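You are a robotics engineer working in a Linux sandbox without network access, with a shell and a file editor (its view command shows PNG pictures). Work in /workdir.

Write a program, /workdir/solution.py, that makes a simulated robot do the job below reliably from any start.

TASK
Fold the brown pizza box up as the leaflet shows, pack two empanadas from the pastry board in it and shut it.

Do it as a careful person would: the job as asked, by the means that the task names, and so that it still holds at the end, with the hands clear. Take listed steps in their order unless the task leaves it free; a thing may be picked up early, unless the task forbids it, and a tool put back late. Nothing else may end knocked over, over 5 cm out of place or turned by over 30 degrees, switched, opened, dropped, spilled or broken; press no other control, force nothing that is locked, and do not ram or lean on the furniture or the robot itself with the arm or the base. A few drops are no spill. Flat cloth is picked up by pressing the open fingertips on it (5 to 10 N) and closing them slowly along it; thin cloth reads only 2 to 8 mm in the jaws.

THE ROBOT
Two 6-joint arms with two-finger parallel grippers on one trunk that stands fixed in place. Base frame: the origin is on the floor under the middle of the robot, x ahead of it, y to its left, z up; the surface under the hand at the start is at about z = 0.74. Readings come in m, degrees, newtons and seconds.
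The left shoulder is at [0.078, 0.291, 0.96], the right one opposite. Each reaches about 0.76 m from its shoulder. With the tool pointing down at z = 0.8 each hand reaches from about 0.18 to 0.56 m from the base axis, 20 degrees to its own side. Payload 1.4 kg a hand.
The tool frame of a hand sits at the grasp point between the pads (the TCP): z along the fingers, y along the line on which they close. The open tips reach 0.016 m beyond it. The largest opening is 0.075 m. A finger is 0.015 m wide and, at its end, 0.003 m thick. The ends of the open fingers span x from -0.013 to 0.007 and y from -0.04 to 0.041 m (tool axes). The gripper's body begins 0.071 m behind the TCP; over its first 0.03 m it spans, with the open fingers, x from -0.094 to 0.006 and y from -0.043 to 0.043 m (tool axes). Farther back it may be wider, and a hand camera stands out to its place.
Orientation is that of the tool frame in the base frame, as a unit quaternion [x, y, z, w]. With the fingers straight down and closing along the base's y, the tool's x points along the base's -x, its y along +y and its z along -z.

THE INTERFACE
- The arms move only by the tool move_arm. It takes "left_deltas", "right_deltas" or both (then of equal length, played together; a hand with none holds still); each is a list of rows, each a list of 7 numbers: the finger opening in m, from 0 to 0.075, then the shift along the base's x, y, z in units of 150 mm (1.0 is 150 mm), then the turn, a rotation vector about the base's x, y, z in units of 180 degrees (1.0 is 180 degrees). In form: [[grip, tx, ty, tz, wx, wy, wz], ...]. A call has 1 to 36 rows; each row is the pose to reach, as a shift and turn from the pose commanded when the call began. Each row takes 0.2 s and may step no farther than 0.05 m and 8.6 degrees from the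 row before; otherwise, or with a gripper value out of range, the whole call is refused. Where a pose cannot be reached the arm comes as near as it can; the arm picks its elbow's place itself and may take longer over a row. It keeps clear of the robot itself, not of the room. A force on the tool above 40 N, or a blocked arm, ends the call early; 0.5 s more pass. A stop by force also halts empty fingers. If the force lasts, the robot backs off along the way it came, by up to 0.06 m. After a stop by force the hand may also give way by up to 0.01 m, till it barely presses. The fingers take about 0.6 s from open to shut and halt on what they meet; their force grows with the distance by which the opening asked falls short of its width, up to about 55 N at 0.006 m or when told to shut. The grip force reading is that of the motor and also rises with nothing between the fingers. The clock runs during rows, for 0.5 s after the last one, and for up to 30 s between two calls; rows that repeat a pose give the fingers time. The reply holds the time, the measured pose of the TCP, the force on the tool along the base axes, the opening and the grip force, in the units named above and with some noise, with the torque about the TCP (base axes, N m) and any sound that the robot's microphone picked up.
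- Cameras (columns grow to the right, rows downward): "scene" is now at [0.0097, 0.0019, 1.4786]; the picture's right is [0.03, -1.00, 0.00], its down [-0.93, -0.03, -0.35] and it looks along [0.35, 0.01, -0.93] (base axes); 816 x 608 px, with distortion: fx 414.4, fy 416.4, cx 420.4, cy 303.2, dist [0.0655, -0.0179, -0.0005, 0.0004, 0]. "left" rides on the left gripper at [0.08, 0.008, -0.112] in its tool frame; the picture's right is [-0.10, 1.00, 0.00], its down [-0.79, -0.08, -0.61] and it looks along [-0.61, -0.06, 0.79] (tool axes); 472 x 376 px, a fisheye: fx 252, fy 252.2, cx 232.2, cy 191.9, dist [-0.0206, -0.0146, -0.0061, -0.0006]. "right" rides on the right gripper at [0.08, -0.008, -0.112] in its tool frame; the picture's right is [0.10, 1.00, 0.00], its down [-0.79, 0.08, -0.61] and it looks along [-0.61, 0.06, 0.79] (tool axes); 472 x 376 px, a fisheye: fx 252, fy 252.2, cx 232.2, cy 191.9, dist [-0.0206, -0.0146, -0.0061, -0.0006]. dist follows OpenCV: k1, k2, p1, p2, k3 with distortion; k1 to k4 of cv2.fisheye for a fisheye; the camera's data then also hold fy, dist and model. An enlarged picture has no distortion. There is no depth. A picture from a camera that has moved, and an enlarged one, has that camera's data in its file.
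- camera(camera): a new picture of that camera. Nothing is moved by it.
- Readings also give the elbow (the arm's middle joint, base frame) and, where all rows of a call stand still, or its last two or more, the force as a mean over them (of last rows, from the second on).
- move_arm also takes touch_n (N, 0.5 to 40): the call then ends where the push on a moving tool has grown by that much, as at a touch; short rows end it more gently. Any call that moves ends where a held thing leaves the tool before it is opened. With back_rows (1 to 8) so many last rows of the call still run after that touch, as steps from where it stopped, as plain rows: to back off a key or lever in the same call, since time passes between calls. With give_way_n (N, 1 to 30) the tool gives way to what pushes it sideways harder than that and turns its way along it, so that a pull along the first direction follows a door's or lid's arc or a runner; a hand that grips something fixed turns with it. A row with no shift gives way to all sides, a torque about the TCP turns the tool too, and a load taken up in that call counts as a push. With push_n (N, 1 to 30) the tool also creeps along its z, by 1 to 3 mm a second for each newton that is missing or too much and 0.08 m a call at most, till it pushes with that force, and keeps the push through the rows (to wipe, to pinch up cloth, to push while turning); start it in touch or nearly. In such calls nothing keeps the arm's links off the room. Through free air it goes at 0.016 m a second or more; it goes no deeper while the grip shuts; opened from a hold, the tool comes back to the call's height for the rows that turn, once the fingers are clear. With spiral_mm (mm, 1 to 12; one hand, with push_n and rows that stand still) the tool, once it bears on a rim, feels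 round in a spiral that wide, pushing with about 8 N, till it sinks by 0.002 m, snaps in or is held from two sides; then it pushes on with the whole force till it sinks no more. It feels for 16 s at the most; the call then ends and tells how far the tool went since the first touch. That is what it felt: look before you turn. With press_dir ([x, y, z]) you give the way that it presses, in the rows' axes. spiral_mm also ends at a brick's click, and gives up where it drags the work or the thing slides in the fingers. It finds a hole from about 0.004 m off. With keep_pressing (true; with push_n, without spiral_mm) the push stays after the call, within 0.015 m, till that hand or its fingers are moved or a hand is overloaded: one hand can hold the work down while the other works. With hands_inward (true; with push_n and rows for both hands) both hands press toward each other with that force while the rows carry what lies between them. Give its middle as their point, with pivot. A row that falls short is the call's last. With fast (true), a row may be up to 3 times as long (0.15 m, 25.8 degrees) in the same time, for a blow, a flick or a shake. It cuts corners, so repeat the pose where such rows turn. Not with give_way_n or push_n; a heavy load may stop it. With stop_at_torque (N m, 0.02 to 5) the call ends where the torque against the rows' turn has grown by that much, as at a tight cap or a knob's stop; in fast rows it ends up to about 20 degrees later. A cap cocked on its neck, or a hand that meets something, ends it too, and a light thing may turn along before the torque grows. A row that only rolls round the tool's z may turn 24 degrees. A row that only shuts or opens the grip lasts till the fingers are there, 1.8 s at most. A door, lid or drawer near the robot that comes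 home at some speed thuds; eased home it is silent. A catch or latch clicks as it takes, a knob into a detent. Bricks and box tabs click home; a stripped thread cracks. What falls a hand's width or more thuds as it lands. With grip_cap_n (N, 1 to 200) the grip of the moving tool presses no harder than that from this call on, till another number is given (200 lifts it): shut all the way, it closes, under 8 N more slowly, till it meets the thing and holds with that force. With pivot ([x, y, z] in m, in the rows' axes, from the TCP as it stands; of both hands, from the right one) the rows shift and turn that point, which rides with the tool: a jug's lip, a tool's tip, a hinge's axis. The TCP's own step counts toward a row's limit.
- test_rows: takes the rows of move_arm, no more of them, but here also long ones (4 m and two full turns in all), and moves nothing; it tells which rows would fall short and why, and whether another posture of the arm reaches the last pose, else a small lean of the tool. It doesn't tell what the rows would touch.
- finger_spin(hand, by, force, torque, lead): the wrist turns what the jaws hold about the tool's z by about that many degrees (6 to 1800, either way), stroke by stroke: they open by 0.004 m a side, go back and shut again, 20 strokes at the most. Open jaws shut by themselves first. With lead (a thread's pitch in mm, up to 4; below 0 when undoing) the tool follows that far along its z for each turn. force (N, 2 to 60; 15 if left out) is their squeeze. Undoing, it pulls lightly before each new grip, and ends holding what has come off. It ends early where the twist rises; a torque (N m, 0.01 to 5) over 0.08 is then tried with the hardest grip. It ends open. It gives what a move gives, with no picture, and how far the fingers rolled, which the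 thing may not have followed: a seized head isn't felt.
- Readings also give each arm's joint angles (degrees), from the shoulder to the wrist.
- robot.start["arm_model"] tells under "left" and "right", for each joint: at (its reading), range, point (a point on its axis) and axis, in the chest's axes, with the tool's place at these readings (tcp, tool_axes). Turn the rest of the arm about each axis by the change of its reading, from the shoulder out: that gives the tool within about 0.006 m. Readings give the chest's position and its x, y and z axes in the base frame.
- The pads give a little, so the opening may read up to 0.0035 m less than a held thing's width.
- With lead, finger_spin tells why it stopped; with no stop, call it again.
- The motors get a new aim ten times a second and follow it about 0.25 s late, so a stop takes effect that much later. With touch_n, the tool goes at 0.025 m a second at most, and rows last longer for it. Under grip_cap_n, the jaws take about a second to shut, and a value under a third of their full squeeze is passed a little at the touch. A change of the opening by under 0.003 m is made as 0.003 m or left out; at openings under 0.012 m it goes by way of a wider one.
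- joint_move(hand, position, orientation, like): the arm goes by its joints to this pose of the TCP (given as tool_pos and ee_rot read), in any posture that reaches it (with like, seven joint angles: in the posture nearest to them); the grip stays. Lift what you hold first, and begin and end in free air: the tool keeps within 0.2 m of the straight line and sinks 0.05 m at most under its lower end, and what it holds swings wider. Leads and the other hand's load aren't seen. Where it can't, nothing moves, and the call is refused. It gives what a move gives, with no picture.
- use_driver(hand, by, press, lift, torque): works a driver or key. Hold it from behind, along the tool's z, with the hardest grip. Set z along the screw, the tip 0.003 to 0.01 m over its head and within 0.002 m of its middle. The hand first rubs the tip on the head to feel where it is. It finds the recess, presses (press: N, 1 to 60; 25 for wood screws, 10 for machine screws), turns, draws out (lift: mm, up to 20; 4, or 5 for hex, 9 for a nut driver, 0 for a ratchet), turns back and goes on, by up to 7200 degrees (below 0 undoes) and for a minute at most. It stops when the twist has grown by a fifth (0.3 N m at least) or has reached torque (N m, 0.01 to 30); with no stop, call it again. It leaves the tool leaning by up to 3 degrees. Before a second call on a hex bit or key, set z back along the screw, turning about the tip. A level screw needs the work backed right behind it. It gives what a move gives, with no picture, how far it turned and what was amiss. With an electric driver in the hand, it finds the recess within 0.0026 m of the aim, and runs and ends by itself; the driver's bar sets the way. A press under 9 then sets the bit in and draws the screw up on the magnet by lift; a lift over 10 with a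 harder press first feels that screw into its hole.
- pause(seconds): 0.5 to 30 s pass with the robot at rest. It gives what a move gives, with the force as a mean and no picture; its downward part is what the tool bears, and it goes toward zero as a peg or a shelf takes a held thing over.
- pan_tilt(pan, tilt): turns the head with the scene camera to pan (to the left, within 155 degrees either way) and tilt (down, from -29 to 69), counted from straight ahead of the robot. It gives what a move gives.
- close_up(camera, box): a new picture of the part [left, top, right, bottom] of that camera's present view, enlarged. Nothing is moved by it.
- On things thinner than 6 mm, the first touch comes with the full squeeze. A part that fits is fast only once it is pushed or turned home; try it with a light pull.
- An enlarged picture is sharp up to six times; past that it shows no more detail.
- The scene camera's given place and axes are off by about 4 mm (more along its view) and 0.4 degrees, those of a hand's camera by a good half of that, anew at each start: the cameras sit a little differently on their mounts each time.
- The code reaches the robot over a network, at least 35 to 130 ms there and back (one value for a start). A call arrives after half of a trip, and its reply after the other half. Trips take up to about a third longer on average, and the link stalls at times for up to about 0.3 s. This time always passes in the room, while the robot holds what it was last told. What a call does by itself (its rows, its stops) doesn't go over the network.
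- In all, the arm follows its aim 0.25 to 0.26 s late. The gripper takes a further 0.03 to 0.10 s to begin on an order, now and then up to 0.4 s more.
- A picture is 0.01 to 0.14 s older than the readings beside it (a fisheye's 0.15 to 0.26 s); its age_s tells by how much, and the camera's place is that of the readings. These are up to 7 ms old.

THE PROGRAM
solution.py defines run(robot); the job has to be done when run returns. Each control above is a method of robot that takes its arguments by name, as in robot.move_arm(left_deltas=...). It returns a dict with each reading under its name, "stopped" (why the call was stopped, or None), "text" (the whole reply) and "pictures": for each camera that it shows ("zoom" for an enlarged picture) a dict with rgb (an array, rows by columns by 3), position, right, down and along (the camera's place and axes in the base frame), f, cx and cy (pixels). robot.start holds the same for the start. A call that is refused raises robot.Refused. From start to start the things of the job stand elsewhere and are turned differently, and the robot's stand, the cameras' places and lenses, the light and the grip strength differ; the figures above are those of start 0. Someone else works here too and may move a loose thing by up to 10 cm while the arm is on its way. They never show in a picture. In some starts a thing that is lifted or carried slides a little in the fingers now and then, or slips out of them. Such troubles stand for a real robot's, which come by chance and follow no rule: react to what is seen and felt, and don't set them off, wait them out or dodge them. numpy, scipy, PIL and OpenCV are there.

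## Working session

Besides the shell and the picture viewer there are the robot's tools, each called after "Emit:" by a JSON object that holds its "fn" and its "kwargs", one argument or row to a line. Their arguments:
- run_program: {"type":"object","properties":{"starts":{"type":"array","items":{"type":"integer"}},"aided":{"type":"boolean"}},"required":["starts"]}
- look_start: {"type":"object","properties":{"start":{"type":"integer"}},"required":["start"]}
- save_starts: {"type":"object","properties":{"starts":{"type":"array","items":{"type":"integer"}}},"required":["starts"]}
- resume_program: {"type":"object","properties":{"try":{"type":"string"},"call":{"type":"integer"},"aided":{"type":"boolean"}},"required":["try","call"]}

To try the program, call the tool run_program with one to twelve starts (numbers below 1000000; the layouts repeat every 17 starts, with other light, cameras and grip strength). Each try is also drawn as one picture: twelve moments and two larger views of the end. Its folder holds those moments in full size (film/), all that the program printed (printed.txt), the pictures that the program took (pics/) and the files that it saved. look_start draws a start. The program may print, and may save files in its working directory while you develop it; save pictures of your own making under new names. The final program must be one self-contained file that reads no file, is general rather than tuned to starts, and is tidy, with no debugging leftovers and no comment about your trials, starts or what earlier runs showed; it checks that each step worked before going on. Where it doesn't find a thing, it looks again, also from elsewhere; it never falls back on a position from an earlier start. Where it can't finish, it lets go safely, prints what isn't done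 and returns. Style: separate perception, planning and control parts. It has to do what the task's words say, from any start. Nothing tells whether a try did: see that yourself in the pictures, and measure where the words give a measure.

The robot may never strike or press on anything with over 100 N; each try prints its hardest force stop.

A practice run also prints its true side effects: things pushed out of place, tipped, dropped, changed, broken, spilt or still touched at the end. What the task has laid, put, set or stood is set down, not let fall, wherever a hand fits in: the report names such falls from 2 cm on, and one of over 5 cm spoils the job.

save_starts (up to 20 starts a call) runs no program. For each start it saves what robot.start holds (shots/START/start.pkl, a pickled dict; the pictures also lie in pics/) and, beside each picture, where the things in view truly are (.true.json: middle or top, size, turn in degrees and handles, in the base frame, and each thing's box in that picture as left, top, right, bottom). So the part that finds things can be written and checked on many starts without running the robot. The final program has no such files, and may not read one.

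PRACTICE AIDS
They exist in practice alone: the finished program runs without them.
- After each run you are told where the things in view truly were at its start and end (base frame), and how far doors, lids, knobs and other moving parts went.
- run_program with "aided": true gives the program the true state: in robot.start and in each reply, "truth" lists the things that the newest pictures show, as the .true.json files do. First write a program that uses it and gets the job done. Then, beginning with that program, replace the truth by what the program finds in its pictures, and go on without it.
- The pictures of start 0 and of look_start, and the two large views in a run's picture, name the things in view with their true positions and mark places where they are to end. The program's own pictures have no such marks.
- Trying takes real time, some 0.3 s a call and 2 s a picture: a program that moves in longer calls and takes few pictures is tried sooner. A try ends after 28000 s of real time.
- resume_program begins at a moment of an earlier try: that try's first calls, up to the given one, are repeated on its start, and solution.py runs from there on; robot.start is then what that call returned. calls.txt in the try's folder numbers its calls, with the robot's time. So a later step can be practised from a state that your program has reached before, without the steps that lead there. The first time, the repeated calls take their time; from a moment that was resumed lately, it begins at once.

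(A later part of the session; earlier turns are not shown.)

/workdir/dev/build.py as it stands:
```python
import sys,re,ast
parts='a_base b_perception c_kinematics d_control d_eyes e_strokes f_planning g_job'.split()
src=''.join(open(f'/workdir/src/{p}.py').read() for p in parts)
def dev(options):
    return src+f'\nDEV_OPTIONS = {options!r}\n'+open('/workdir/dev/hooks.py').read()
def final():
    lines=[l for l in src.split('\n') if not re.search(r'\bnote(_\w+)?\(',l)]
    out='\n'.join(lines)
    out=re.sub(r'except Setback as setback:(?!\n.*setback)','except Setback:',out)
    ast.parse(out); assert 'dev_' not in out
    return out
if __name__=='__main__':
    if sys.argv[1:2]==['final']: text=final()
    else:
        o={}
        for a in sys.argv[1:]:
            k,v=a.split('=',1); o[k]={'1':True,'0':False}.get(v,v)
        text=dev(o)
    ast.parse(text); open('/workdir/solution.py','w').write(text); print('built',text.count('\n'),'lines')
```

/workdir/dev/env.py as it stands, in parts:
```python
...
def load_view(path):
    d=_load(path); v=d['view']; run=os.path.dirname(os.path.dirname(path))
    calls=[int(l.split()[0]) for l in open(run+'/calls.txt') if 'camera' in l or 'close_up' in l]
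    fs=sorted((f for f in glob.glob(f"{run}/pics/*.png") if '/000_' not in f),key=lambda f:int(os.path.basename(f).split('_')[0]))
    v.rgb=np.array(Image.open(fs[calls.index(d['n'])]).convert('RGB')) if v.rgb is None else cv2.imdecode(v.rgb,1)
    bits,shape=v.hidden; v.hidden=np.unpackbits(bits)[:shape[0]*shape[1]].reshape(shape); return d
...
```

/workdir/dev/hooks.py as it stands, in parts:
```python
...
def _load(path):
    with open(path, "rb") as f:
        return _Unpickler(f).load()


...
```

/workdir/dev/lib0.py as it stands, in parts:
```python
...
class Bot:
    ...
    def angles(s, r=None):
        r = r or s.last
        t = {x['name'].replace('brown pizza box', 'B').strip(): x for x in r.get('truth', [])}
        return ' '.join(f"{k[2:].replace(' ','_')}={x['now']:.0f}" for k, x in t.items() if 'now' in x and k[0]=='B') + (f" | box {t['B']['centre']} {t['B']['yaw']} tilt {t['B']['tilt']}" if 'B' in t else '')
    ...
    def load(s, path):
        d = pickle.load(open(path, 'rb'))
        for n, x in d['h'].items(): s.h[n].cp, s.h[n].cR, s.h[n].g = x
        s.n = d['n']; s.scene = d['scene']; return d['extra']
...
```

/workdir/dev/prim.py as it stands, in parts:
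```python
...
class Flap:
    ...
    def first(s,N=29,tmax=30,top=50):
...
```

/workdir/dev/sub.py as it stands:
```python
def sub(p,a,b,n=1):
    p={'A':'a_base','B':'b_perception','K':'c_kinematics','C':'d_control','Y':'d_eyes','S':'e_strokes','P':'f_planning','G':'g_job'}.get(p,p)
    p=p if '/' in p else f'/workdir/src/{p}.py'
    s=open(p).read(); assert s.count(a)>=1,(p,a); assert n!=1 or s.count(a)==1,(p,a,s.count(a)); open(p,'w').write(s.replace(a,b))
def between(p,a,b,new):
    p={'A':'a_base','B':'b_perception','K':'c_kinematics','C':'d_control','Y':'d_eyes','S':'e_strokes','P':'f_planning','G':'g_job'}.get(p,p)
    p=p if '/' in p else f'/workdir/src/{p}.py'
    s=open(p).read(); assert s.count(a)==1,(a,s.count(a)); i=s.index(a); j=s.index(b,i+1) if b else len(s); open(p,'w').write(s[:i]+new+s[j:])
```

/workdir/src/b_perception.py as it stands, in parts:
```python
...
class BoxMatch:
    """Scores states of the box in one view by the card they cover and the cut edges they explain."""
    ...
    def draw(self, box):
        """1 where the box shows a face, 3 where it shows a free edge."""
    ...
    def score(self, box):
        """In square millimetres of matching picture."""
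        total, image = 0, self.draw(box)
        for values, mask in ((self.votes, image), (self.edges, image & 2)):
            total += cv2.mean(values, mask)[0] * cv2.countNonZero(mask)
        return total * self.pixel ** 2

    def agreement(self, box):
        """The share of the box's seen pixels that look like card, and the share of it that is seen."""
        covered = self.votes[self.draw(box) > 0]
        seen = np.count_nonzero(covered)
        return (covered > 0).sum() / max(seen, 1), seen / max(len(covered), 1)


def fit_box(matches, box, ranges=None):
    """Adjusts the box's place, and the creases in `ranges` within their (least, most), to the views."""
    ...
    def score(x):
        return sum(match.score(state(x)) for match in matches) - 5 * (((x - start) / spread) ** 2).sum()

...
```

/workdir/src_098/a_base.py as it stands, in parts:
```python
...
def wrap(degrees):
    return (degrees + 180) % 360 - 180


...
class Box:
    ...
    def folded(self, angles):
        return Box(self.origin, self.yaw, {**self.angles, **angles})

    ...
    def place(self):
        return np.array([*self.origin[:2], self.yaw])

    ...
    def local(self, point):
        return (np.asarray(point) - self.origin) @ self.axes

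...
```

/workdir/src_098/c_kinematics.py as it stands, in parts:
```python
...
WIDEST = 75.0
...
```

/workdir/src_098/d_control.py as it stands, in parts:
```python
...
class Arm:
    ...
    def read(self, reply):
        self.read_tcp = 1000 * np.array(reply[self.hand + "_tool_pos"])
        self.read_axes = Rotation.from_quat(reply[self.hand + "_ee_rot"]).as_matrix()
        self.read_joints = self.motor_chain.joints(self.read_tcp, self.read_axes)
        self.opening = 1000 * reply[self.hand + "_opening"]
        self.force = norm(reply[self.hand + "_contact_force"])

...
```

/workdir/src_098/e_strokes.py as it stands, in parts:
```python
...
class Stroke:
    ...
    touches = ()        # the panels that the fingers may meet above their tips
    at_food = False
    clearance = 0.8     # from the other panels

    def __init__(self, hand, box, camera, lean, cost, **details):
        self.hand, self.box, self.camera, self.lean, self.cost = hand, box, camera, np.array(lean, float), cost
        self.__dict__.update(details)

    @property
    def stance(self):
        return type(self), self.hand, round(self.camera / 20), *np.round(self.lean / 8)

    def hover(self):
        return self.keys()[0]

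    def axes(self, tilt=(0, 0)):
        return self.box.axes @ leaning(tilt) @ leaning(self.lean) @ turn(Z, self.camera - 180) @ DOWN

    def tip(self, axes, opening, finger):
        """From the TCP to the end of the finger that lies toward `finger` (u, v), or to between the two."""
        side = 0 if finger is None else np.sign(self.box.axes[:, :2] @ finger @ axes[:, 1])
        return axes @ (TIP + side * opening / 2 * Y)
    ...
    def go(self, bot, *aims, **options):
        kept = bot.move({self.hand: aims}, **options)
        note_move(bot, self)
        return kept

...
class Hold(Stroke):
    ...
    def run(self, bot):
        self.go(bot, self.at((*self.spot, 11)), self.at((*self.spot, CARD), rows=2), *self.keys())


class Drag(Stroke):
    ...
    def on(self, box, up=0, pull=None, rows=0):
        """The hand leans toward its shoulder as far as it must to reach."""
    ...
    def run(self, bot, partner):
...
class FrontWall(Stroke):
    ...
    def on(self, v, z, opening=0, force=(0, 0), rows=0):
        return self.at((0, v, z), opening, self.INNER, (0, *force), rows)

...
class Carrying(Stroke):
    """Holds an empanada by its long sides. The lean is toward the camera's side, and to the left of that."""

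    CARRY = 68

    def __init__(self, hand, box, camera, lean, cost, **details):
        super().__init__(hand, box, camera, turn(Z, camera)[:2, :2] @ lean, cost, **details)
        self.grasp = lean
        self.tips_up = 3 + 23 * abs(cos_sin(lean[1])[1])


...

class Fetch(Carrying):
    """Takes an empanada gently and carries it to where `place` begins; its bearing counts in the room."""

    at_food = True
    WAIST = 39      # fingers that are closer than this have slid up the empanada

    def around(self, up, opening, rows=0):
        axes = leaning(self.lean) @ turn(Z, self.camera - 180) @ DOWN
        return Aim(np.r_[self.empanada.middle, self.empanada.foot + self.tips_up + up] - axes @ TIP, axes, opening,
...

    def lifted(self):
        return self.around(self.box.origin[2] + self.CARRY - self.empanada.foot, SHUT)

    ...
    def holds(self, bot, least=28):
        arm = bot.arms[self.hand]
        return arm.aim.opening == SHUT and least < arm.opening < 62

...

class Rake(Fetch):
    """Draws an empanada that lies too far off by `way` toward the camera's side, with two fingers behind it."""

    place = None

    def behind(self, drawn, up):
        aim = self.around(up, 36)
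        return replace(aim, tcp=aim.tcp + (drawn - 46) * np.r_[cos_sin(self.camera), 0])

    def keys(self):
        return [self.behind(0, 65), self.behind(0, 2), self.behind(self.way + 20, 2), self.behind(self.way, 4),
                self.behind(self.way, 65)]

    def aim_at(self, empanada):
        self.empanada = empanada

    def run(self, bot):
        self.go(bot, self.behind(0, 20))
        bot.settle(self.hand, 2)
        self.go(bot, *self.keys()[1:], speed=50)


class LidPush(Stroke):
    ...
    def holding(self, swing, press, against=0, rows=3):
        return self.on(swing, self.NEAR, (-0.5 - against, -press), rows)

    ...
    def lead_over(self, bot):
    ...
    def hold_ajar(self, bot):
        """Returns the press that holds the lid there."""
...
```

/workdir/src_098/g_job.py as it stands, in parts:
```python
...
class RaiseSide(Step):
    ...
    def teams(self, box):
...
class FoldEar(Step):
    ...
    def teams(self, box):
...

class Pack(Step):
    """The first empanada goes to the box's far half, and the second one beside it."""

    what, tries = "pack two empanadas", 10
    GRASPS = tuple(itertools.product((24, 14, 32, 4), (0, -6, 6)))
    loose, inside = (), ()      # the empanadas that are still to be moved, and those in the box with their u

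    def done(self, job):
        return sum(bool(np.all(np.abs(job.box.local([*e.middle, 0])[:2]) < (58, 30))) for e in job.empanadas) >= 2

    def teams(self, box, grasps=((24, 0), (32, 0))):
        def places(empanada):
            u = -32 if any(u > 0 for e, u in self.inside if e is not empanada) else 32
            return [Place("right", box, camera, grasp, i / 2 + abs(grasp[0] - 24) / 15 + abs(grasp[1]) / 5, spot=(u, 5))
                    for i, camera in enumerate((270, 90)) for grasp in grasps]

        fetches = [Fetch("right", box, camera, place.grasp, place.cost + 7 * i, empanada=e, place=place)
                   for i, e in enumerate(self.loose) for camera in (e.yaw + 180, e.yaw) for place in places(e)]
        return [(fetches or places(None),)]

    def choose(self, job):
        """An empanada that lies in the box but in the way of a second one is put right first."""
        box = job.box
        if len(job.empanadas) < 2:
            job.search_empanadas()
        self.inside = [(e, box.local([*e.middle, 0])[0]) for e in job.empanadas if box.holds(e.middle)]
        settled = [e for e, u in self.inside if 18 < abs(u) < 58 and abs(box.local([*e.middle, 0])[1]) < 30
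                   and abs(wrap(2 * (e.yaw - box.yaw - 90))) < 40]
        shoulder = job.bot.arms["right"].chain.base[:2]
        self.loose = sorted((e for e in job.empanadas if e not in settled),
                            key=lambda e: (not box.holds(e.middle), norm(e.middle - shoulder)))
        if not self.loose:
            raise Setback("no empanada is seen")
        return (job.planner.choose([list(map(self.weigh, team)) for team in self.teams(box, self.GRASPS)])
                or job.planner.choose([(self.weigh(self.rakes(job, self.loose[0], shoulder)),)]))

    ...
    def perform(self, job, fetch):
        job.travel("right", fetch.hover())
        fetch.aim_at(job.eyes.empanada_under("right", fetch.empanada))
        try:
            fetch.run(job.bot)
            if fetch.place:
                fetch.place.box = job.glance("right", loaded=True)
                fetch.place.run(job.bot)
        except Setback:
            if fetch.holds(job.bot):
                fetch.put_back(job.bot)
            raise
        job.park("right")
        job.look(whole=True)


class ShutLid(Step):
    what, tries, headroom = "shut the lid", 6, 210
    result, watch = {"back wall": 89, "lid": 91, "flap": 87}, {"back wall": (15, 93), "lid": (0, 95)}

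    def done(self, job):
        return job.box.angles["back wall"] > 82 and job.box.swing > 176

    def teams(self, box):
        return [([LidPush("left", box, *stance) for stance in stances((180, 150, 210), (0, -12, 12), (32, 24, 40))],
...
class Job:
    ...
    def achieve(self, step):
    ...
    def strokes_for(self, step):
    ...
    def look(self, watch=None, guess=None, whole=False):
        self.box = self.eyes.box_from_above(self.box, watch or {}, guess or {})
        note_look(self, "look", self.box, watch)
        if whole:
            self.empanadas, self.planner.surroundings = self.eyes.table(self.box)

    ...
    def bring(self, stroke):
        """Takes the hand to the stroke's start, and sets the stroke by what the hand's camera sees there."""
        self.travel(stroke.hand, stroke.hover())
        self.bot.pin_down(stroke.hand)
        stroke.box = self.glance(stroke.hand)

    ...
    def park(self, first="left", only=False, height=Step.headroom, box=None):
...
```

View /workdir/pics/s.png

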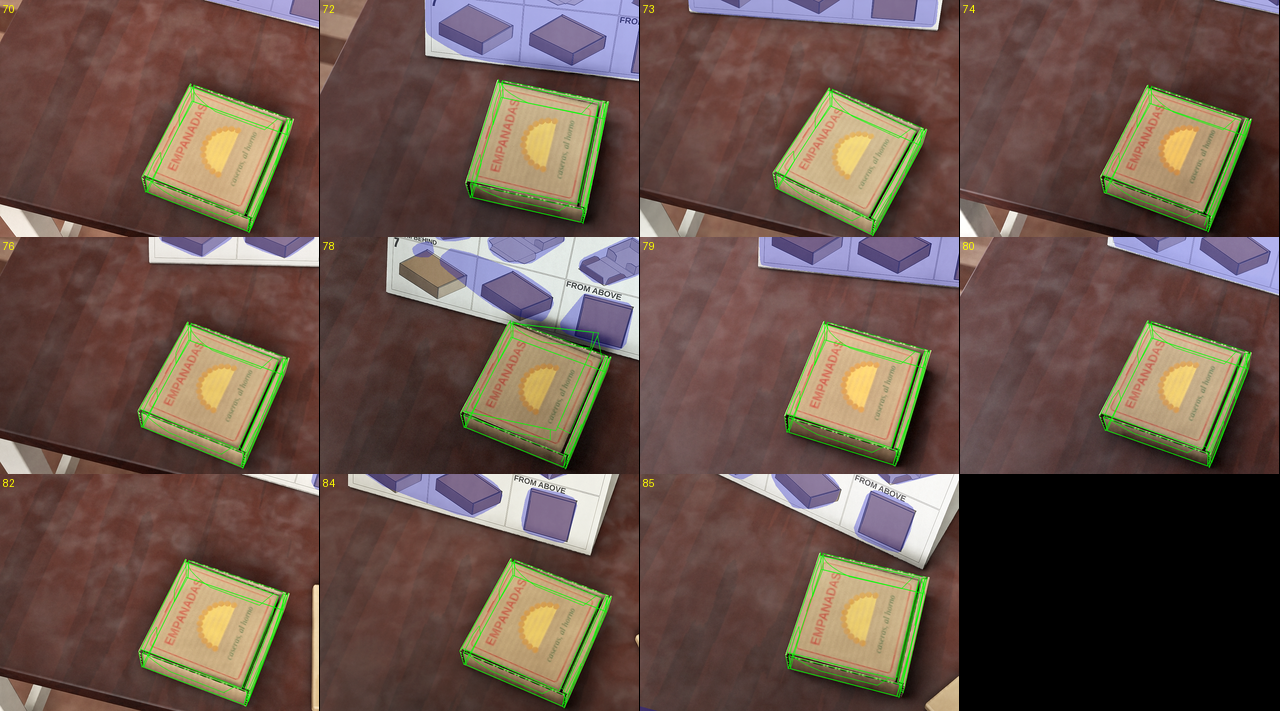

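```bash
cd /workdir && cat > /tmp/e2.py <<'E'
exec(open('/workdir/dev/sub.py').read())
between('G','''    loose, inside = (), ()''','''    def teams(self, box, grasps''','''    loose, inside = (), ()      # the empanadas that are still to be moved, and those in the box with their u
    laid = frozenset()          # the halves, far or not, in which one was set down and did not just fall

    def done(self, job):
        packed = sum(bool(np.all(np.abs(job.box.local([*e.middle, 0])[:2]) < (58, 30))) for e in job.empanadas)
        return packed >= 2 and (len(self.laid) == 2 or len(self.failed) >= self.tries // 2)

''')
sub('G','''        fetches = [Fetch("right", box, camera, place.grasp, place.cost + 7 * i, empanada=e, place=place)
                   for i, e in enumerate(self.loose) for camera in (e.yaw + 180, e.yaw) for place in places(e)]
''','''        fetches = [Fetch("right", box, camera, place.grasp, empanada=e, place=place,
                         cost=place.cost + 7 * i + abs(wrap(box.yaw + place.camera - camera)) / 150)
                   for i, e in enumerate(self.loose) for camera in (e.yaw + 180, e.yaw) for place in places(e)]
''')
sub('G','''        settled = [e for e, u in self.inside if 18 < abs(u) < 58 and abs(box.local([*e.middle, 0])[1]) < 30
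                   and abs(wrap(2 * (e.yaw - box.yaw - 90))) < 40]
''','''        settled = [e for e, u in self.inside if (u > 0) in self.laid and 18 < abs(u) < 58
                   and abs(box.local([*e.middle, 0])[1]) < 30 and abs(wrap(2 * (e.yaw - box.yaw - 90))) < 40]
        self.laid = {u > 0 for e, u in self.inside if e in settled}
''')
sub('G','''        """An empanada that lies in the box but in the way of a second one is put right first."""''',
'''        """An empanada that has fallen into the box, or lies in the way of a second one, is put right first."""''')
sub('G','''                fetch.place.run(job.bot)
''','''                fetch.place.run(job.bot)
                self.laid |= {fetch.place.spot[0] > 0}
''')
sub('S','''    def lifted(self):
''','''    @property
    def wide(self):
        return 62 if self.box.holds(self.empanada.middle) else WIDEST

    def lifted(self):
''')
s=open('/workdir/src/e_strokes.py').read()
i,j=s.index('class Fetch'),s.index('class Rake')
body=s[i:j]
import re
body=re.sub(r'(around\(\d+, )WIDEST',r'\1self.wide',body)
open('/workdir/src/e_strokes.py','w').write(s[:i]+body+s[j:])
E
python3 /tmp/e2.py && sed -n '/^class Fetch/,/^class Rake/p' src/e_strokes.py | grep -n "wide\|WIDEST"; cat src/f_planning.py
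```

```text
13:    def wide(self):
14:        return 62 if self.box.holds(self.empanada.middle) else WIDEST
22:        return [self.around(65, self.wide), self.around(0, self.wide),
35:        self.go(bot, self.around(36, self.wide))
37:        self.go(bot, self.around(0, self.wide), speed=80)
52:        self.go(bot, self.around(0, self.wide, 4), self.around(65, self.wide))


# ---------------------------------------------------------------------------------------
# Planning: how to hold the hands, how to get them there, and where the box has to lie
# ---------------------------------------------------------------------------------------

def stances(cameras, leans_u, leans_v):
    """All (camera, lean, cost); the first value of each list is the best one."""
    return [(camera, (u, v), abs(camera - cameras[0]) / 60 + np.hypot(u - leans_u[0], v - leans_v[0]) / 20)
            for camera in cameras for u in leans_u for v in leans_v if np.hypot(u, v) <= 46]


def level_stances(cameras, leans):
    """Stances that keep both fingertips at one height: they lean toward the camera's side, or away."""
    return [(camera, lean * np.array(cos_sin(camera)), 0.3 * i + abs(lean - leans[0]) / 15)
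            for i, camera in enumerate(cameras) for lean in leans]


def holders(hand, box, spots, force):
    sign = 1 if hand == "left" else -1
    cameras = (135, 90, 180, 240) if hand == "left" else (230, 120, 180, 270, 320)
    return [Hold(hand, box, camera, lean, cost + 0.3 * i, spot=spot, force=force) for i, spot in enumerate(spots)
            for camera, lean, cost in stances(cameras, (0, -20, 15), (10 * sign, 25 * sign))]


class Planner:
    """`spare` is 1 when planning ahead, for a box that may yet end up a little off, and else 0."""

    IDEAL = np.array([385, 90, 8])
    PLACES = np.array(list(itertools.product(range(250, 500, 15), range(-30, 241, 30), range(-25, 56, 10))))
    PARK = {"left": (260, 450, 980), "right": (260, -450, 980)}

    def __init__(self, arms):
        self.arms, self.surroundings = arms, None

    def shapes(self, stroke, spare):
        """The arm at each of the stroke's keys, as it will be and as it is commanded; None if one won't do."""
        arm, keys = self.arms[stroke.hand], stroke.keys()
        aims, postures = [stroke.hover(), *keys] if type(stroke).hover is not Stroke.hover else keys, []
        for aim in aims:
            q = arm.chain.joints(aim.tcp, aim.axes)
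            postures.append(q)
            if not (arm.allows(q, 4 + 2 * spare) and arm.allows(arm.pushing(q, aim.wrench), 2 + 2 * spare)):
                return None
        shapes = []
        for aim, q in zip(aims, postures):
            shape, asked = both = arm.shapes(q, aim.opening, aim.wrench)
            if (min(shape.trunk_gap + 8, asked.trunk_gap) < 8 * spare
                    or not self.surroundings.clear_of(shape.hand, 8 + 6 * spare, stroke.at_food)
                    or not self.surroundings.on_table(shape.hand, 5 * spare)
                    or (aim.box or stroke.box).distance(shape.above_tips, stroke.touches) < stroke.clearance):
                return None
            shapes.append(both)
        return shapes[-len(keys):]

    def choose(self, teams, spare=0):
        """The cheapest strokes, one for each role of a team, that reach and keep clear of everything."""
        shapes = lru_cache(None)(lambda stroke: self.shapes(stroke, spare))
        teams = [team for team in teams if all(any(map(shapes, role)) for role in team)]
        choices = sorted((strokes for team in teams for strokes in itertools.product(*team)),
                         key=lambda strokes: sum(stroke.cost for stroke in strokes))
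        best, widest = None, 10 + 4 * spare
        for strokes in itertools.islice((strokes for strokes in choices if all(map(shapes, strokes))), 400):
            if len(strokes) == 1:
                return strokes
            first, second = map(shapes, strokes)
            gap = np.inf
            for a, b in reversed(list(itertools.zip_longest(first, second, fillvalue=second[-1]))):
                gap = min(gap, *(p.gap(q) for p, q in zip(a, b)))
                if gap < widest:
                    break
            if gap >= 18:
                return strokes
            if gap > widest:
                best, widest = strokes, gap
        return best

    def route(self, hand, aim, box):
        """Goals that take a hand, which is already clear of the box, to an aim."""
        arm, still = self.arms[hand], self.arms[other(hand)]
        still = still.shapes(*still.goal)
        start, end = arm.goal[0], arm.chain.joints(aim.tcp, aim.axes)
        if not arm.allows(end, 1.5):
            raise NoWay(f"the {hand} hand cannot reach")

        def moved(q, up=0, swing=0, back=0):
            linkage = arm.chain.linkage(q + swing * np.radians(25 if hand == "left" else -25) * np.eye(6)[0])
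            return np.clip(arm.chain.joints(linkage.tcp + up * Z - back * X, linkage.axes),
                           *(arm.chain.limits + [0.1, -0.1]).T + arm.offsets)

        def room(q):
            shape, asked = arm.shapes(q, max(aim.opening, arm.opening))
            return np.array([min(shape.gap(still[0]), asked.gap(still[1])) - 20, box.distance(shape.hand) - 15,
                             min(shape.trunk_gap + 8, asked.trunk_gap),
                             shape.hand[:, 2].min() - box.origin[2] - 55,
                             -9 * sum(not self.surroundings.clear_of(shape.hand, margin)
                                      for margin in (8, 4) if self.surroundings)])

        middle, needed, best = (start + end) / 2, np.minimum(np.minimum(room(start), room(end)), 0), (-np.inf, None)
        for vias in ([], [moved(middle, 70)], [moved(end, 60)], [moved(start, 80), moved(end, 80)], [moved(end, 0, 1)],
                     [moved(start, 0, 1), moved(end, 0, 1)], [moved(start, 80, 1), moved(end, 80, 1)],
                     [moved(start, 30, back=70)], [moved(end, 30, back=70)],
                     [moved(start, 80, back=90), moved(end, 80)], [moved(start, 80), moved(end, 80, back=90)],
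                     [moved(start, 150), moved(end, 150)], [moved(start, 150, 1), moved(end, 150)]):
            path = []
            for a, b in zip([start, *vias], [*vias, end]):
                length = norm(arm.chain.linkage(b).tcp - arm.chain.linkage(a).tcp)
                rows = 1 + int(max(length / 36, np.abs(b - a).max() / 0.11))
                path += [a + t * (b - a) for t in (easing(rows) if b is end else np.arange(1, rows + 1) / rows)]
            best = max(best, (min((room(q) - needed).min() for q in path), path), key=lambda pair: pair[0])
            if best[0] > -3:
                break
        note("route", hand, round(best[0]), len(best[1])) if best[0] <= -3 else None
        if best[0] < -10:
            raise NoWay(f"no free way for the {hand} hand")
        return [(q, aim.opening, NO_WRENCH) for q in best[1]]

    def lies_free(self, box, margin, overhang):
        """Whether the box's floor is on the known table, and all of the box clear of other things."""
        corners = box.corners()
        rim = np.vstack([np.linspace(c, np.roll(c, 1, 0), 8).reshape(-1, 3) for c in corners.values()])
        return (self.surroundings.on_table(corners["floor"], margin - overhang)
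                and self.surroundings.clear_of(rim, margin))

    def way(self, box, goal):
        """The strokes that move the box to the goal."""
        (x, y, yaw), (goal_x, goal_y, goal_yaw) = box.place, goal.place
        for via in ([], [box.placed(goal_x, goal_y, yaw)], [box.placed(x, y, goal_yaw)], [box.placed(x, goal_y, yaw)]):
            way = [box, *via, goal]
            if all(self.lies_free(box.placed(*a.place + t * (b.place - a.place)), 0, overhang=25)
                   for a, b in zip(way, way[1:]) for t in (0.25, 0.5, 0.75, 1)):
                strokes = self.choose(self.movers(box, way[1:]))
                if strokes:
                    return strokes
        return None

    def movers(self, box, way):
        """A wall that stands is a handle; else two hands press on panels that lie flat."""
        tows = []
        if box.angles["inner wall"] > 80:
            tows += [Tow("right", box, *stance, way=way, spot=(0, FrontWall.MIDDLE), touches=FrontWall.touches)
                     for stance in level_stances((180,), (10, 0, 22, 32))]
        for side, sign in SIDES.items():
            sag = 90 - box.angles[side + " side"]
            if sag < 22:
                tows += [Tow(hand, box, camera, lean + (sign * sag, 0), cost + 1, way=way,
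                             spot=(sign * (HALF_U + 0.4 * sag), 0), touches=(side + " side",))
                         for hand, cameras in zip(HANDS, ((90, 270), (270, 90)))
                         for camera, lean, cost in level_stances(cameras, (0, 12, 25, -10))]
        teams = [(tows,)]
        for i, spots in enumerate([(98, -98), (160, -30), (35, -98), (200, 20)]):
            if (spots[0] < HALF_V or box.angles["back wall"] < 6) and (spots[1] > -HALF_V or box.angles["front wall"] < 6):
                teams.append([[Drag(hand, box, camera, lean, cost + 3 + i / 3, way=way, spot=(0, v), partner=(0, partner),
                                    shoulder=self.arms[hand].chain.base)
                               for camera, lean, cost in stances(180 - sign * np.array([90, 45, 0]), (0, 15),
                                                                 sign * np.array([15, 30]))]
                              for hand, sign, v, partner in zip(HANDS, (1, -1), spots, spots[::-1])])
        return teams

    def relocation(self, box, needs):
        """The strokes that bring the box to where the longest run of the coming needs can be met.

        A need is a function that gives the teams for a box, and the creases' angles at that time.
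        """
        weights = np.array([1, 0.7, 2.5])
        costs = (np.linalg.norm((self.PLACES - self.IDEAL) * weights, axis=1)
                 + 0.4 * np.linalg.norm((self.PLACES - box.place) * weights, axis=1))
        for spare, overhang, shortest in ((1, 0, 10), (0, 25, 10), (0, 25, 0)):
            best, most, patience = None, 0, 120
            for place in self.PLACES[np.argsort(costs)]:
                goal = box.placed(*place)

                def met(index):
                    teams, angles = needs[index]
                    state = goal.folded(angles)
                    return self.lies_free(state, 8 + 6 * spare, overhang) and self.choose(teams(state), spare)

                if box.way_to(goal) < shortest or not self.lies_free(goal, 8, overhang):
                    continue
                strokes = all(map(met, range(most, -1, -1))) and self.way(box, goal)
                if strokes:
                    best, most = strokes, next((i for i in range(most + 1, len(needs)) if not met(i)), len(needs))
                patience -= bool(best)
                if most == len(needs) or not patience:
                    break
            if best:
                note("relocation", best, best[0].way[-1].place, "spare", spare, "serves", most, "of", len(needs))
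                return best
        return None
```

```bash
cd /workdir && cat > /tmp/e3.py <<'E'
exec(open('/workdir/dev/sub.py').read())
sub('G','''        return packed >= 2 and (len(self.laid) == 2 or len(self.failed) >= self.tries // 2)
''','''        if len(self.laid) == 2:
            return packed >= min(2, len(job.empanadas))
        return packed >= 2 and len(self.failed) >= self.tries // 2
''')
sub('G','''        self.laid = {u > 0 for e, u in self.inside if e in settled}
''','''        if len(job.empanadas) >= 2:
            self.laid = {u > 0 for e, u in self.inside if e in settled}
''')
sub('G','''            u = -32 if any(u > 0 for e, u in self.inside if e is not empanada) else 32
''','''            u = -32 if any(self.laid) or any(u > 0 for e, u in self.inside if e is not empanada) else 32
''')
E
python3 /tmp/e3.py; for s in $(seq 0 16); do python3 - <<E
import json,glob
f=glob.glob('/workdir/shots/$s/pics/*scene*.true.json')
d=json.load(open(f[0])); d=d if isinstance(d,list) else d.get('things',d)
print($s,sum(t['name']=='empanada' for t in d),end=' | ')
E
done; echo
cat > dev/do1.py <<'E'
job.eyes.drawings=[]
p=Pack(); p.laid={True}
job.achieve(p)
s=ShutLid()
push,tuck=job.strokes_for(s)
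job.bring(tuck); tuck.run(job.bot); job.bring(push); push.lead_over(job.bot); push.hold_ajar(job.bot)
push.go(job.bot, push.holding(push.AJAR, 0, rows=4), push.holding(130, 0), push.on(120, push.NEAR, up=50))
job.park(height=210); job.look(s.watch, s.result, whole=True)
job.steps=[s]
E
python3 dev/build.py truth=0 resume=/workdir/runs/098_start78/ck_935.pkl "do=exec(open('/workdir/dev/do1.py').read())"
```

```text
0 2 | 1 2 | 2 2 | 3 2 | 4 2 | 5 2 | 6 2 | 7 2 | 8 2 | 9 2 | 10 2 | 11 2 | 12 2 | 13 2 | 14 2 | 15 2 | 16 2 | 
built 2961 lines
```

Emit:
{"fn": "resume_program", "kwargs": {
  "try": "098_start78",
  "call": 935,
  "aided": true
}}

```text
start 78: the program ran to its end; ended at 1384 s after 122 calls; force stops 0; side effects: empanada was dropped, not set down; empanada was let fall 5 cm into its place; picture: runs/099_start78/film.png
truly, at the start (base frame, m): brown pizza box middle [0.322, 0.086, 0.741], turned 1.0 degrees; empanada middle [0.257, -0.207, 0.769], turned 95.0 degrees; brown pizza box inside top [0.322, 0.087, 0.743], turned 1.0 degrees; empanada middle [0.348, -0.188, 0.769], turned 107.0 degrees; brown pizza box back wall middle [0.32, 0.184, 0.741], turned to -0.0 degrees (shut 90.0, open 0.0); brown pizza box left side middle [0.219, 0.083, 0.741], turned to 0.0 degrees (shut 90.0, open 0.0); brown pizza box left back ear middle [0.217, 0.181, 0.741], turned to 0.0 degrees (shut 90.0, open 0.0); brown pizza box right side middle [0.425, 0.088, 0.741], turned to 0.0 degrees (shut 90.0, open 0.0); pastry board middle [0.302, -0.197, 0.747], turned 102.0 degrees; brown pizza box right back ear middle [0.423, 0.186, 0.741], turned to 0.0 degrees (shut 90.0, open 0.0); brown pizza box front wall middle [0.325, -0.013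, 0.741], turned to -0.0 degrees (shut 90.0, open 0.0); brown pizza box lid middle [0.317, 0.277, 0.741], turned to 0.0 degrees (shut 90.0, open 0.0); brown pizza box inner wall middle [0.326, -0.062, 0.741], turned to 0.0 degrees (shut 90.0, open 0.0); brown pizza box wall top middle [0.325, -0.037, 0.741], turned to -0.0 degrees (shut 90.0, open 0.0); brown pizza box left lid wing middle [0.224, 0.277, 0.741], turned to 0.0 degrees (shut 90.0, open 0.0); brown pizza box left front ear middle [0.222, -0.017, 0.741], turned to -0.0 degrees (shut 90.0, open 0.0)
truly, at the end (base frame, m): brown pizza box middle [0.386, 0.085, 0.741], turned -9.0 degrees; brown pizza box inside top [0.386, 0.086, 0.743], turned -9.0 degrees; empanada middle [0.346, 0.092, 0.758], turned -103.0 degrees; new sieve middle [0.31, -0.41, 0.786], turned -90.0 degrees; ring nut middle [0.21, -0.44, 0.75], turned 180.0 degrees; rusty sieve middle [0.42, -0.33, 0.786], turned -90.0 degrees; pastry board middle [0.302, -0.197, 0.747], turned 102.0 degrees; brown pizza box left back ear middle [0.34, 0.166, 0.763], turned to 89.4 degrees (shut 90.0, open 0.0); scrap tray middle [0.31, -0.75, 0.755], turned -90.0 degrees; brown pizza box back wall middle [0.397, 0.161, 0.763], turned to 87.2 degrees (shut 90.0, open 0.0); brown pizza box left lid wing middle [0.31, 0.101, 0.765], turned to 90.9 degrees (shut 90.0, open 0.0); brown pizza box left side middle [0.305, 0.097, 0.763], turned to 90.0 degrees (shut 90.0, open 0.0); leaflet middle [0.658, -0.398, 0.873], turned -84.0 degrees; brown pizza box lid middle [0.387, 0.092, 0.781], turned to 95.4 degrees (shut 90.0, open 0.0)
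truly, parts that move: brown pizza box back wall turns from 90 (shut) to 0 (open) degrees: -0 at the start, -0.3 to 90.6 on the way, 87.2 at the end; brown pizza box left side turns from 90 (shut) to 0 (open) degrees: 0 at the start, 0 to 160 on the way, 90 at the end; brown pizza box left back ear turns from 90 (shut) to 0 (open) degrees: 0 at the start, -75.4 to 172 on the way, 89.4 at the end; brown pizza box right side turns from 90 (shut) to 0 (open) degrees: 0 at the start, 0 to 148 on the way, 89.6 at the end; brown pizza box right back ear turns from 90 (shut) to 0 (open) degrees: 0 at the start, -32.1 to 167 on the way, 89.3 at the end; brown pizza box front wall turns from 90 (shut) to 0 (open) degrees: -0 at the start, -0.1 to 90.7 on the way, 89.3 at the end; brown pizza box lid turns from 90 (shut) to 0 (open) degrees: 0 at the start, -0.3 to 95.4 on the way, 95.4 at the end; brown pizza box inner wall turns from 90 (shut) to 0 (open) degrees: 0 at the start, -0.4 to 107.4 on the way, 92.2 at the end
```

```bash
cd /workdir; grep -v "Tuck r\|LidPush l" runs/099_start78/log.txt | cut -c1-200; cat runs/099_start78/printed.txt | head; ls runs/099_start78 runs/099_start78/views; grep -h "side effects" runs/098_start78/*.txt | head -3
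```

```text
935 1260s STEP pack two empanadas box [389.9  94.3  -9.5] BW=30 FBE=88 FFE=88 FS=90 FW=93 FL=49 W=88 IW=89 L=0 NBE=88 NFE=88 NS=90 NW=94 WT=88 TRUE BW=34 FBE=86 FFE=90 FS=89 FW=90 FL=37 W=89 IW=92 NBE
935 1260s strokes (Fetch(right, 250, [ -8.2 -22.6]),)
938 1264s empanadas [(([366. , 107.7]), (743.0), 260)] TRUE [(([418.,  86., 758.]), 84), (([362., 102., 758.]), 73)]
940 1266s    Fetch r tip [-23.5  12.7  43.6] goal [-26   9  42] F [0 0 0] R9 o62  |387,92,-8
946 1270s    Fetch r tip [-26.3  12.4  10.5] goal [-26   9   6] F [0 0 0] R5 o62  |387,92,-8
952 1276s    Fetch r tip [-25.    7.4   2.7] goal [-26   9   6] F [0 0 0] R5 o43  |388,92,-8
954 1278s    Fetch r tip [-22.6   5.2  68.1] goal [-26   9  71] F [0 0 0] R4 o43  |388,92,-8
956 1279s    Fetch r tip [-32.2   0.7  69.2] goal [-32   5  71] F [0 0 0] R10 o43  |388,92,-8
957 1279s GLANCE RIGHT [383.7  93.6  -8. ]  err[-4.3  1.6  0. ]
959 1281s    Place r tip [-35.5   1.4   5.7] goal [-32   5  11] F [0 0 0] R3 o43  |388,92,-8
967 1287s    Place r tip [-34.2   4.8   7.6] goal [-32   5   6] F [0 0 0] R4 o56  |387,92,-9
969 1289s    Place r tip [-31.9   6.9  77. ] goal [-32   5  74] F [0 0 0] R4 o56  |387,92,-9
972 1294s LOOK [389.9  93.8  -9.5]  err[ 2.9  1.8 -0.5]
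973 1294s empanadas [(([348.3,  99.7]), (743.0), 258), (([424.9,  89. ]), (743.0), 78)] TRUE [(([422.,  85., 758.]), 81), (([347.,  99., 758.]), 77)]
973 1294s strokes (LidPush(left, 180, [ 0. 32.]), Tuck(right, 180, [  0. -15.]))
976 1298s GLANCE RIGHT [389.6  92.3  -8.7]  err[2.6 0.3 0.3]
981 1303s GLANCE LEFT [387.5  81.4  -8.3]  err[  0.5 -10.6   0.7]
1004 1333s LOOK [388.   85.5  -8.7] BW:51/48 L:32/34 err[3.  1.5 0.3]
1005 1333s empanadas [(([346.3,  93.1]), (743.0), 260), (([422.4,  79.4]), (743.0), 82)] TRUE [(([421.,  77., 758.]), 81), (([346.,  91., 758.]), 77)]
1005 1333s STEP shut the lid box [388.   85.5  -8.7] BW=51 FBE=88 FFE=88 FS=90 FW=93 FL=87 W=88 IW=89 L=32 NBE=88 NFE=88 NS=90 NW=94 WT=88 TRUE BW=48 FBE=86 FFE=90 FS=89 FW=90 FL=42 W=89 IW=92 L=34 NB
1005 1333s strokes (LidPush(left, 180, [ 0. 32.]), Tuck(right, 180, [  0. -15.]))
1008 1338s GLANCE RIGHT [391.   84.5  -8.7]  err[6.  0.5 0.3]
1013 1342s GLANCE LEFT [385.3  86.   -9.8]  err[ 0.3  2.  -0.8]
1057 1384s LOOK [388.5  86.5  -9.1] BW:89/87 L:95/95 err[ 2.5  1.5 -0.1]
1057 1384s END TRUE BW=87 FBE=89 FFE=90 FS=90 FW=90 FL=84 W=89 IW=92 L=95 NBE=89 NFE=90 NS=90 NW=91 WT=87 |386,85,-9
runs/099_start78:
calls.txt
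ck_1005.pkl
ck_935.pkl
film
film.png
log.txt
pics
printed.txt
solution.py
views

runs/099_start78/views:
1004.pkl
1005.pkl
1008.pkl
1013.pkl
1030.pkl
1057.pkl
938.pkl
957.pkl
972.pkl
973.pkl
976.pkl
981.pkl
```

View /workdir/runs/099_start78/film.png

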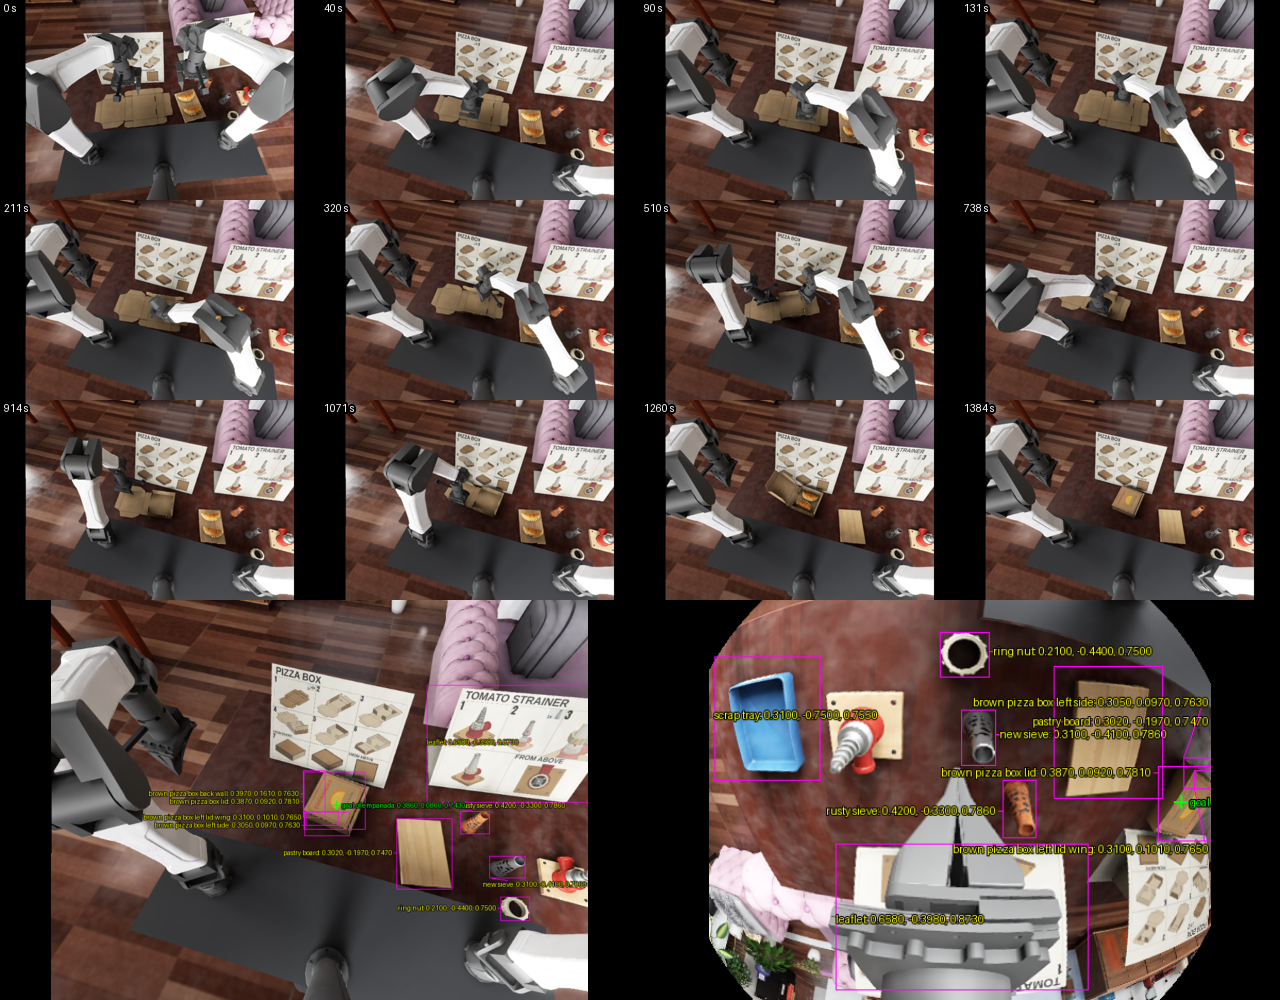

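```bash
cd /workdir && grep -n "^WALL\|^CARD\|^HALF\|WALL =" src/a_base.py; cat > /tmp/t3.py <<'E'
exec(open('/workdir/dev/env.py').read())
for p in sorted(glob.glob('/workdir/runs/09[0-8]_*/views/*.pkl')):
    d=_load(p)
    if d['tag']=='right':
        for t in d['things']:
            if t['name']=='empanada' and t['centre'][2]>0.79: print(p.split('/')[3],d['n'],'bottom',round(1000*t['centre'][2]-15-740),'tilt',t.get('tilt',0))
E
python3 /tmp/t3.py; grep -h -B1 "GLANCE RIGHT" runs/098_*/log.txt | grep Fetch | cut -c1-100
```

```text
80:CARD = 3.0
81:HALF_U, HALF_V = 81.5, 76.5     # the floor, to its creases
83:WALL = 43.1                     # a wall, from crease to crease
84:WALL_TOP = 6.6
098_start70 857 bottom 57 tilt 2
098_start70 895 bottom 61 tilt 2
098_start72 1018 bottom 60 tilt 2
098_start72 1058 bottom 65 tilt 2
098_start73 1020 bottom 59 tilt 2
098_start73 847 bottom 59 tilt 1
098_start74 920 bottom 59 tilt 1
098_start74 981 bottom 63 tilt 1
098_start76 941 bottom 60 tilt 2
098_start76 981 bottom 63 tilt 1
098_start78 898 bottom 61 tilt 1
098_start79 940 bottom 62 tilt 1
098_start79 976 bottom 64 tilt 1
098_start80 942 bottom 62 tilt 1
098_start80 980 bottom 62 tilt 1
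098_start82 950 bottom 57 tilt 2
098_start82 982 bottom 65 tilt 1
098_start84 870 bottom 61 tilt 2
098_start84 906 bottom 62 tilt 1
098_start85 1034 bottom 63 tilt 1
098_start85 1091 bottom 61 tilt 2
856 1148s    Fetch r tip [27.6  0.1 60.9] goal [32  5 71] F [0 0 0] R15 o43  |400,93,-7
894 1187s    Fetch r tip [-32.5   3.   66.8] goal [-32   5  71] F [0 0 0] R11 o43  |400,93,-7
1017 1304s    Fetch r tip [28.   0.8 60.3] goal [32  5 71] F [0 0 0] R14 o45  |395,92,2
1057 1343s    Fetch r tip [-33.8   1.7  67.8] goal [-32   5  71] F [0 0 0] R10 o45  |395,92,2
846 1091s    Fetch r tip [31.  -0.2 62.7] goal [32  5 71] F [0 0 0] R16 o45  |434,91,-14
1019 1280s    Fetch r tip [-32.    2.5  68.6] goal [-32   5  71] F [0 0 0] R14 o40  |434,91,-14
919 1181s    Fetch r tip [30.3  0.2 62.5] goal [32  5 71] F [0 0 0] R15 o44  |441,99,-8
980 1241s    Fetch r tip [-30.4   2.2  67.9] goal [-32   5  71] F [0 0 0] R12 o45  |441,99,-8
940 1218s    Fetch r tip [33.1  1.7 66.2] goal [32  5 71] F [0 0 0] R12 o45  |445,87,-9
980 1256s    Fetch r tip [-32.5   3.4  69.9] goal [-32   5  71] F [0 0 0] R14 o42  |445,87,-9
897 1212s    Fetch r tip [30.8  4.1 64.3] goal [32  5 71] F [0 0 0] R13 o45  |387,92,-8
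939 1242s    Fetch r tip [28.4  1.2 63.8] goal [32  5 71] F [0 0 0] R15 o45  |450,64,-4
975 1278s    Fetch r tip [-31.9   4.5  67.5] goal [-32   5  71] F [0 0 0] R13 o43  |450,64,-4
941 1369s    Fetch r tip [28.6  2.5 62.6] goal [32  5 71] F [0 0 0] R15 o45  |394,147,-6
979 1408s    Fetch r tip [-32.3   1.4  63.3] goal [-32   5  71] F [0 0 0] R15 o44  |394,147,-6
949 1313s    Fetch r tip [26.3 -1.1 59.3] goal [32  5 71] F [0 0 0] R17 o44  |444,74,-9
981 1348s    Fetch r tip [-33.4   2.8  67.9] goal [-32   5  71] F [0 0 0] R11 o43  |444,74,-9
869 1116s    Fetch r tip [30.8  0.6 63.6] goal [32  5 71] F [0 0 0] R12 o40  |383,91,-9
905 1152s    Fetch r tip [-31.9   0.8  66.8] goal [-32   5  71] F [0 0 0] R11 o43  |383,91,-9
1033 1492s    Fetch r tip [29.9 -0.1 65.1] goal [32  5 71] F [0 0 0] R13 o45  |379,69,0
1090 1546s    Fetch r tip [-36.9   0.2  65.9] goal [-32   5  71] F [0 0 0] R9 o43  |379,69,0
```

```bash
cd /workdir && cat > /tmp/e4.py <<'E'
exec(open('/workdir/dev/sub.py').read())
old=open('/workdir/src_098/g_job.py').read()
pack=old[old.index('class Pack(Step)'):old.index('class ShutLid')]
between('G','class Pack(Step)','class ShutLid',pack)
sub('G','''        fetches = [Fetch("right", box, camera, place.grasp, place.cost + 7 * i, empanada=e, place=place)
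''','''        fetches = [Fetch("right", box, camera, place.grasp, empanada=e, place=place,
                         cost=place.cost + 7 * i + abs(wrap(box.yaw + place.camera - camera)) / 150)
''')
sub('S','    CARRY = 68\n','    CARRY = 62      # just over the walls, so that a slip is only a short fall\n')
E
python3 /tmp/e4.py; cat > /tmp/t1.py <<'E'
exec(open('/workdir/dev/env.py').read())
for p in ('099_start78/views/1004.pkl','099_start78/views/1057.pkl'):
    d=load_view('/workdir/runs/'+p); box=d['box']; m=BoxMatch(d['view'],box)
    for g,w in (({"flap":50,"back wall":45,"lid":30},{"back wall":(15,93),"lid":(0,95)}),({"flap":87,"back wall":89,"lid":91},{"back wall":(15,93),"lid":(0,95)}),({"flap":87,"back wall":89,"lid":91},{"back wall":(85,93),"lid":(90,95)}),({"flap":50,"back wall":55,"lid":55},{}),({"flap":50,"back wall":70,"lid":55},{}),({"flap":50,"back wall":88,"lid":60},{})):
        a=fit_box([m],box.folded(g),w); print(p[-8:],round(a.angles['back wall']),round(a.angles['lid']),round(m.score(a)),np.round(m.agreement(a)[0],2))
    shut=m.draw(box.folded({"flap":87,"back wall":88,"lid":94}))>0
    for bw,l in ((50,40),(55,55),(60,60),(70,60),(80,60),(88,60),(88,70),(88,80)):
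        o=m.draw(box.folded({"flap":50 if l<70 else 85,"back wall":bw,"lid":l}))>0
        print('  ',bw,l,'extra',round((o&~shut).sum()*m.pixel**2),'seen extra',round((o&~shut&(d['view'].hidden==0)).sum()*m.pixel**2))
E
python3 /tmp/t1.py; grep -h "truly\|END" runs/0[6-8]*/log.txt | grep " L=" | awk '{print $0}' | grep -o "BW=[0-9]* \| L=[0-9]*" | paste - - | sort | uniq -c | sort -rn | head -20
```

```text
1004.pkl 48 35 43352 0.99
1004.pkl 51 32 43277 0.99
1004.pkl 85 94 29589 1.0
1004.pkl 55 55 32516 0.99
1004.pkl 70 55 31146 0.96
1004.pkl 88 60 29282 0.98
   50 40 extra 14720 seen extra 11441
   55 55 extra 6072 seen extra 3770
   60 60 extra 6401 seen extra 4118
   70 60 extra 5846 seen extra 4230
   80 60 extra 4537 seen extra 2845
   88 60 extra 2992 seen extra 1568
   88 70 extra 1617 seen extra 989
   88 80 extra 661 seen extra 585
1057.pkl 86 28 25956 0.94
1057.pkl 89 95 26215 0.95
1057.pkl 89 94 26207 0.95
1057.pkl 55 55 23358 0.85
1057.pkl 70 55 24321 0.89
1057.pkl 88 60 26050 0.94
   50 40 extra 14313 seen extra 14226
   55 55 extra 6143 seen extra 4254
   60 60 extra 6471 seen extra 3733
   70 60 extra 5926 seen extra 2877
   80 60 extra 4577 seen extra 1931
   88 60 extra 3020 seen extra 1111
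   88 70 extra 1625 seen extra 883
   88 80 extra 652 seen extra 598
     11 BW=87 	 L=95
      2 BW=46 	 L=17
      2 BW=28 	 L=
      1 BW=88 	 L=95
      1 BW=87 	 L=94
      1 BW=87 	 L=90
      1 BW=82 	 L=62
      1 BW=43 	 L=16
      1 BW=3 	 L=21
      1 BW=27 	 L=
```

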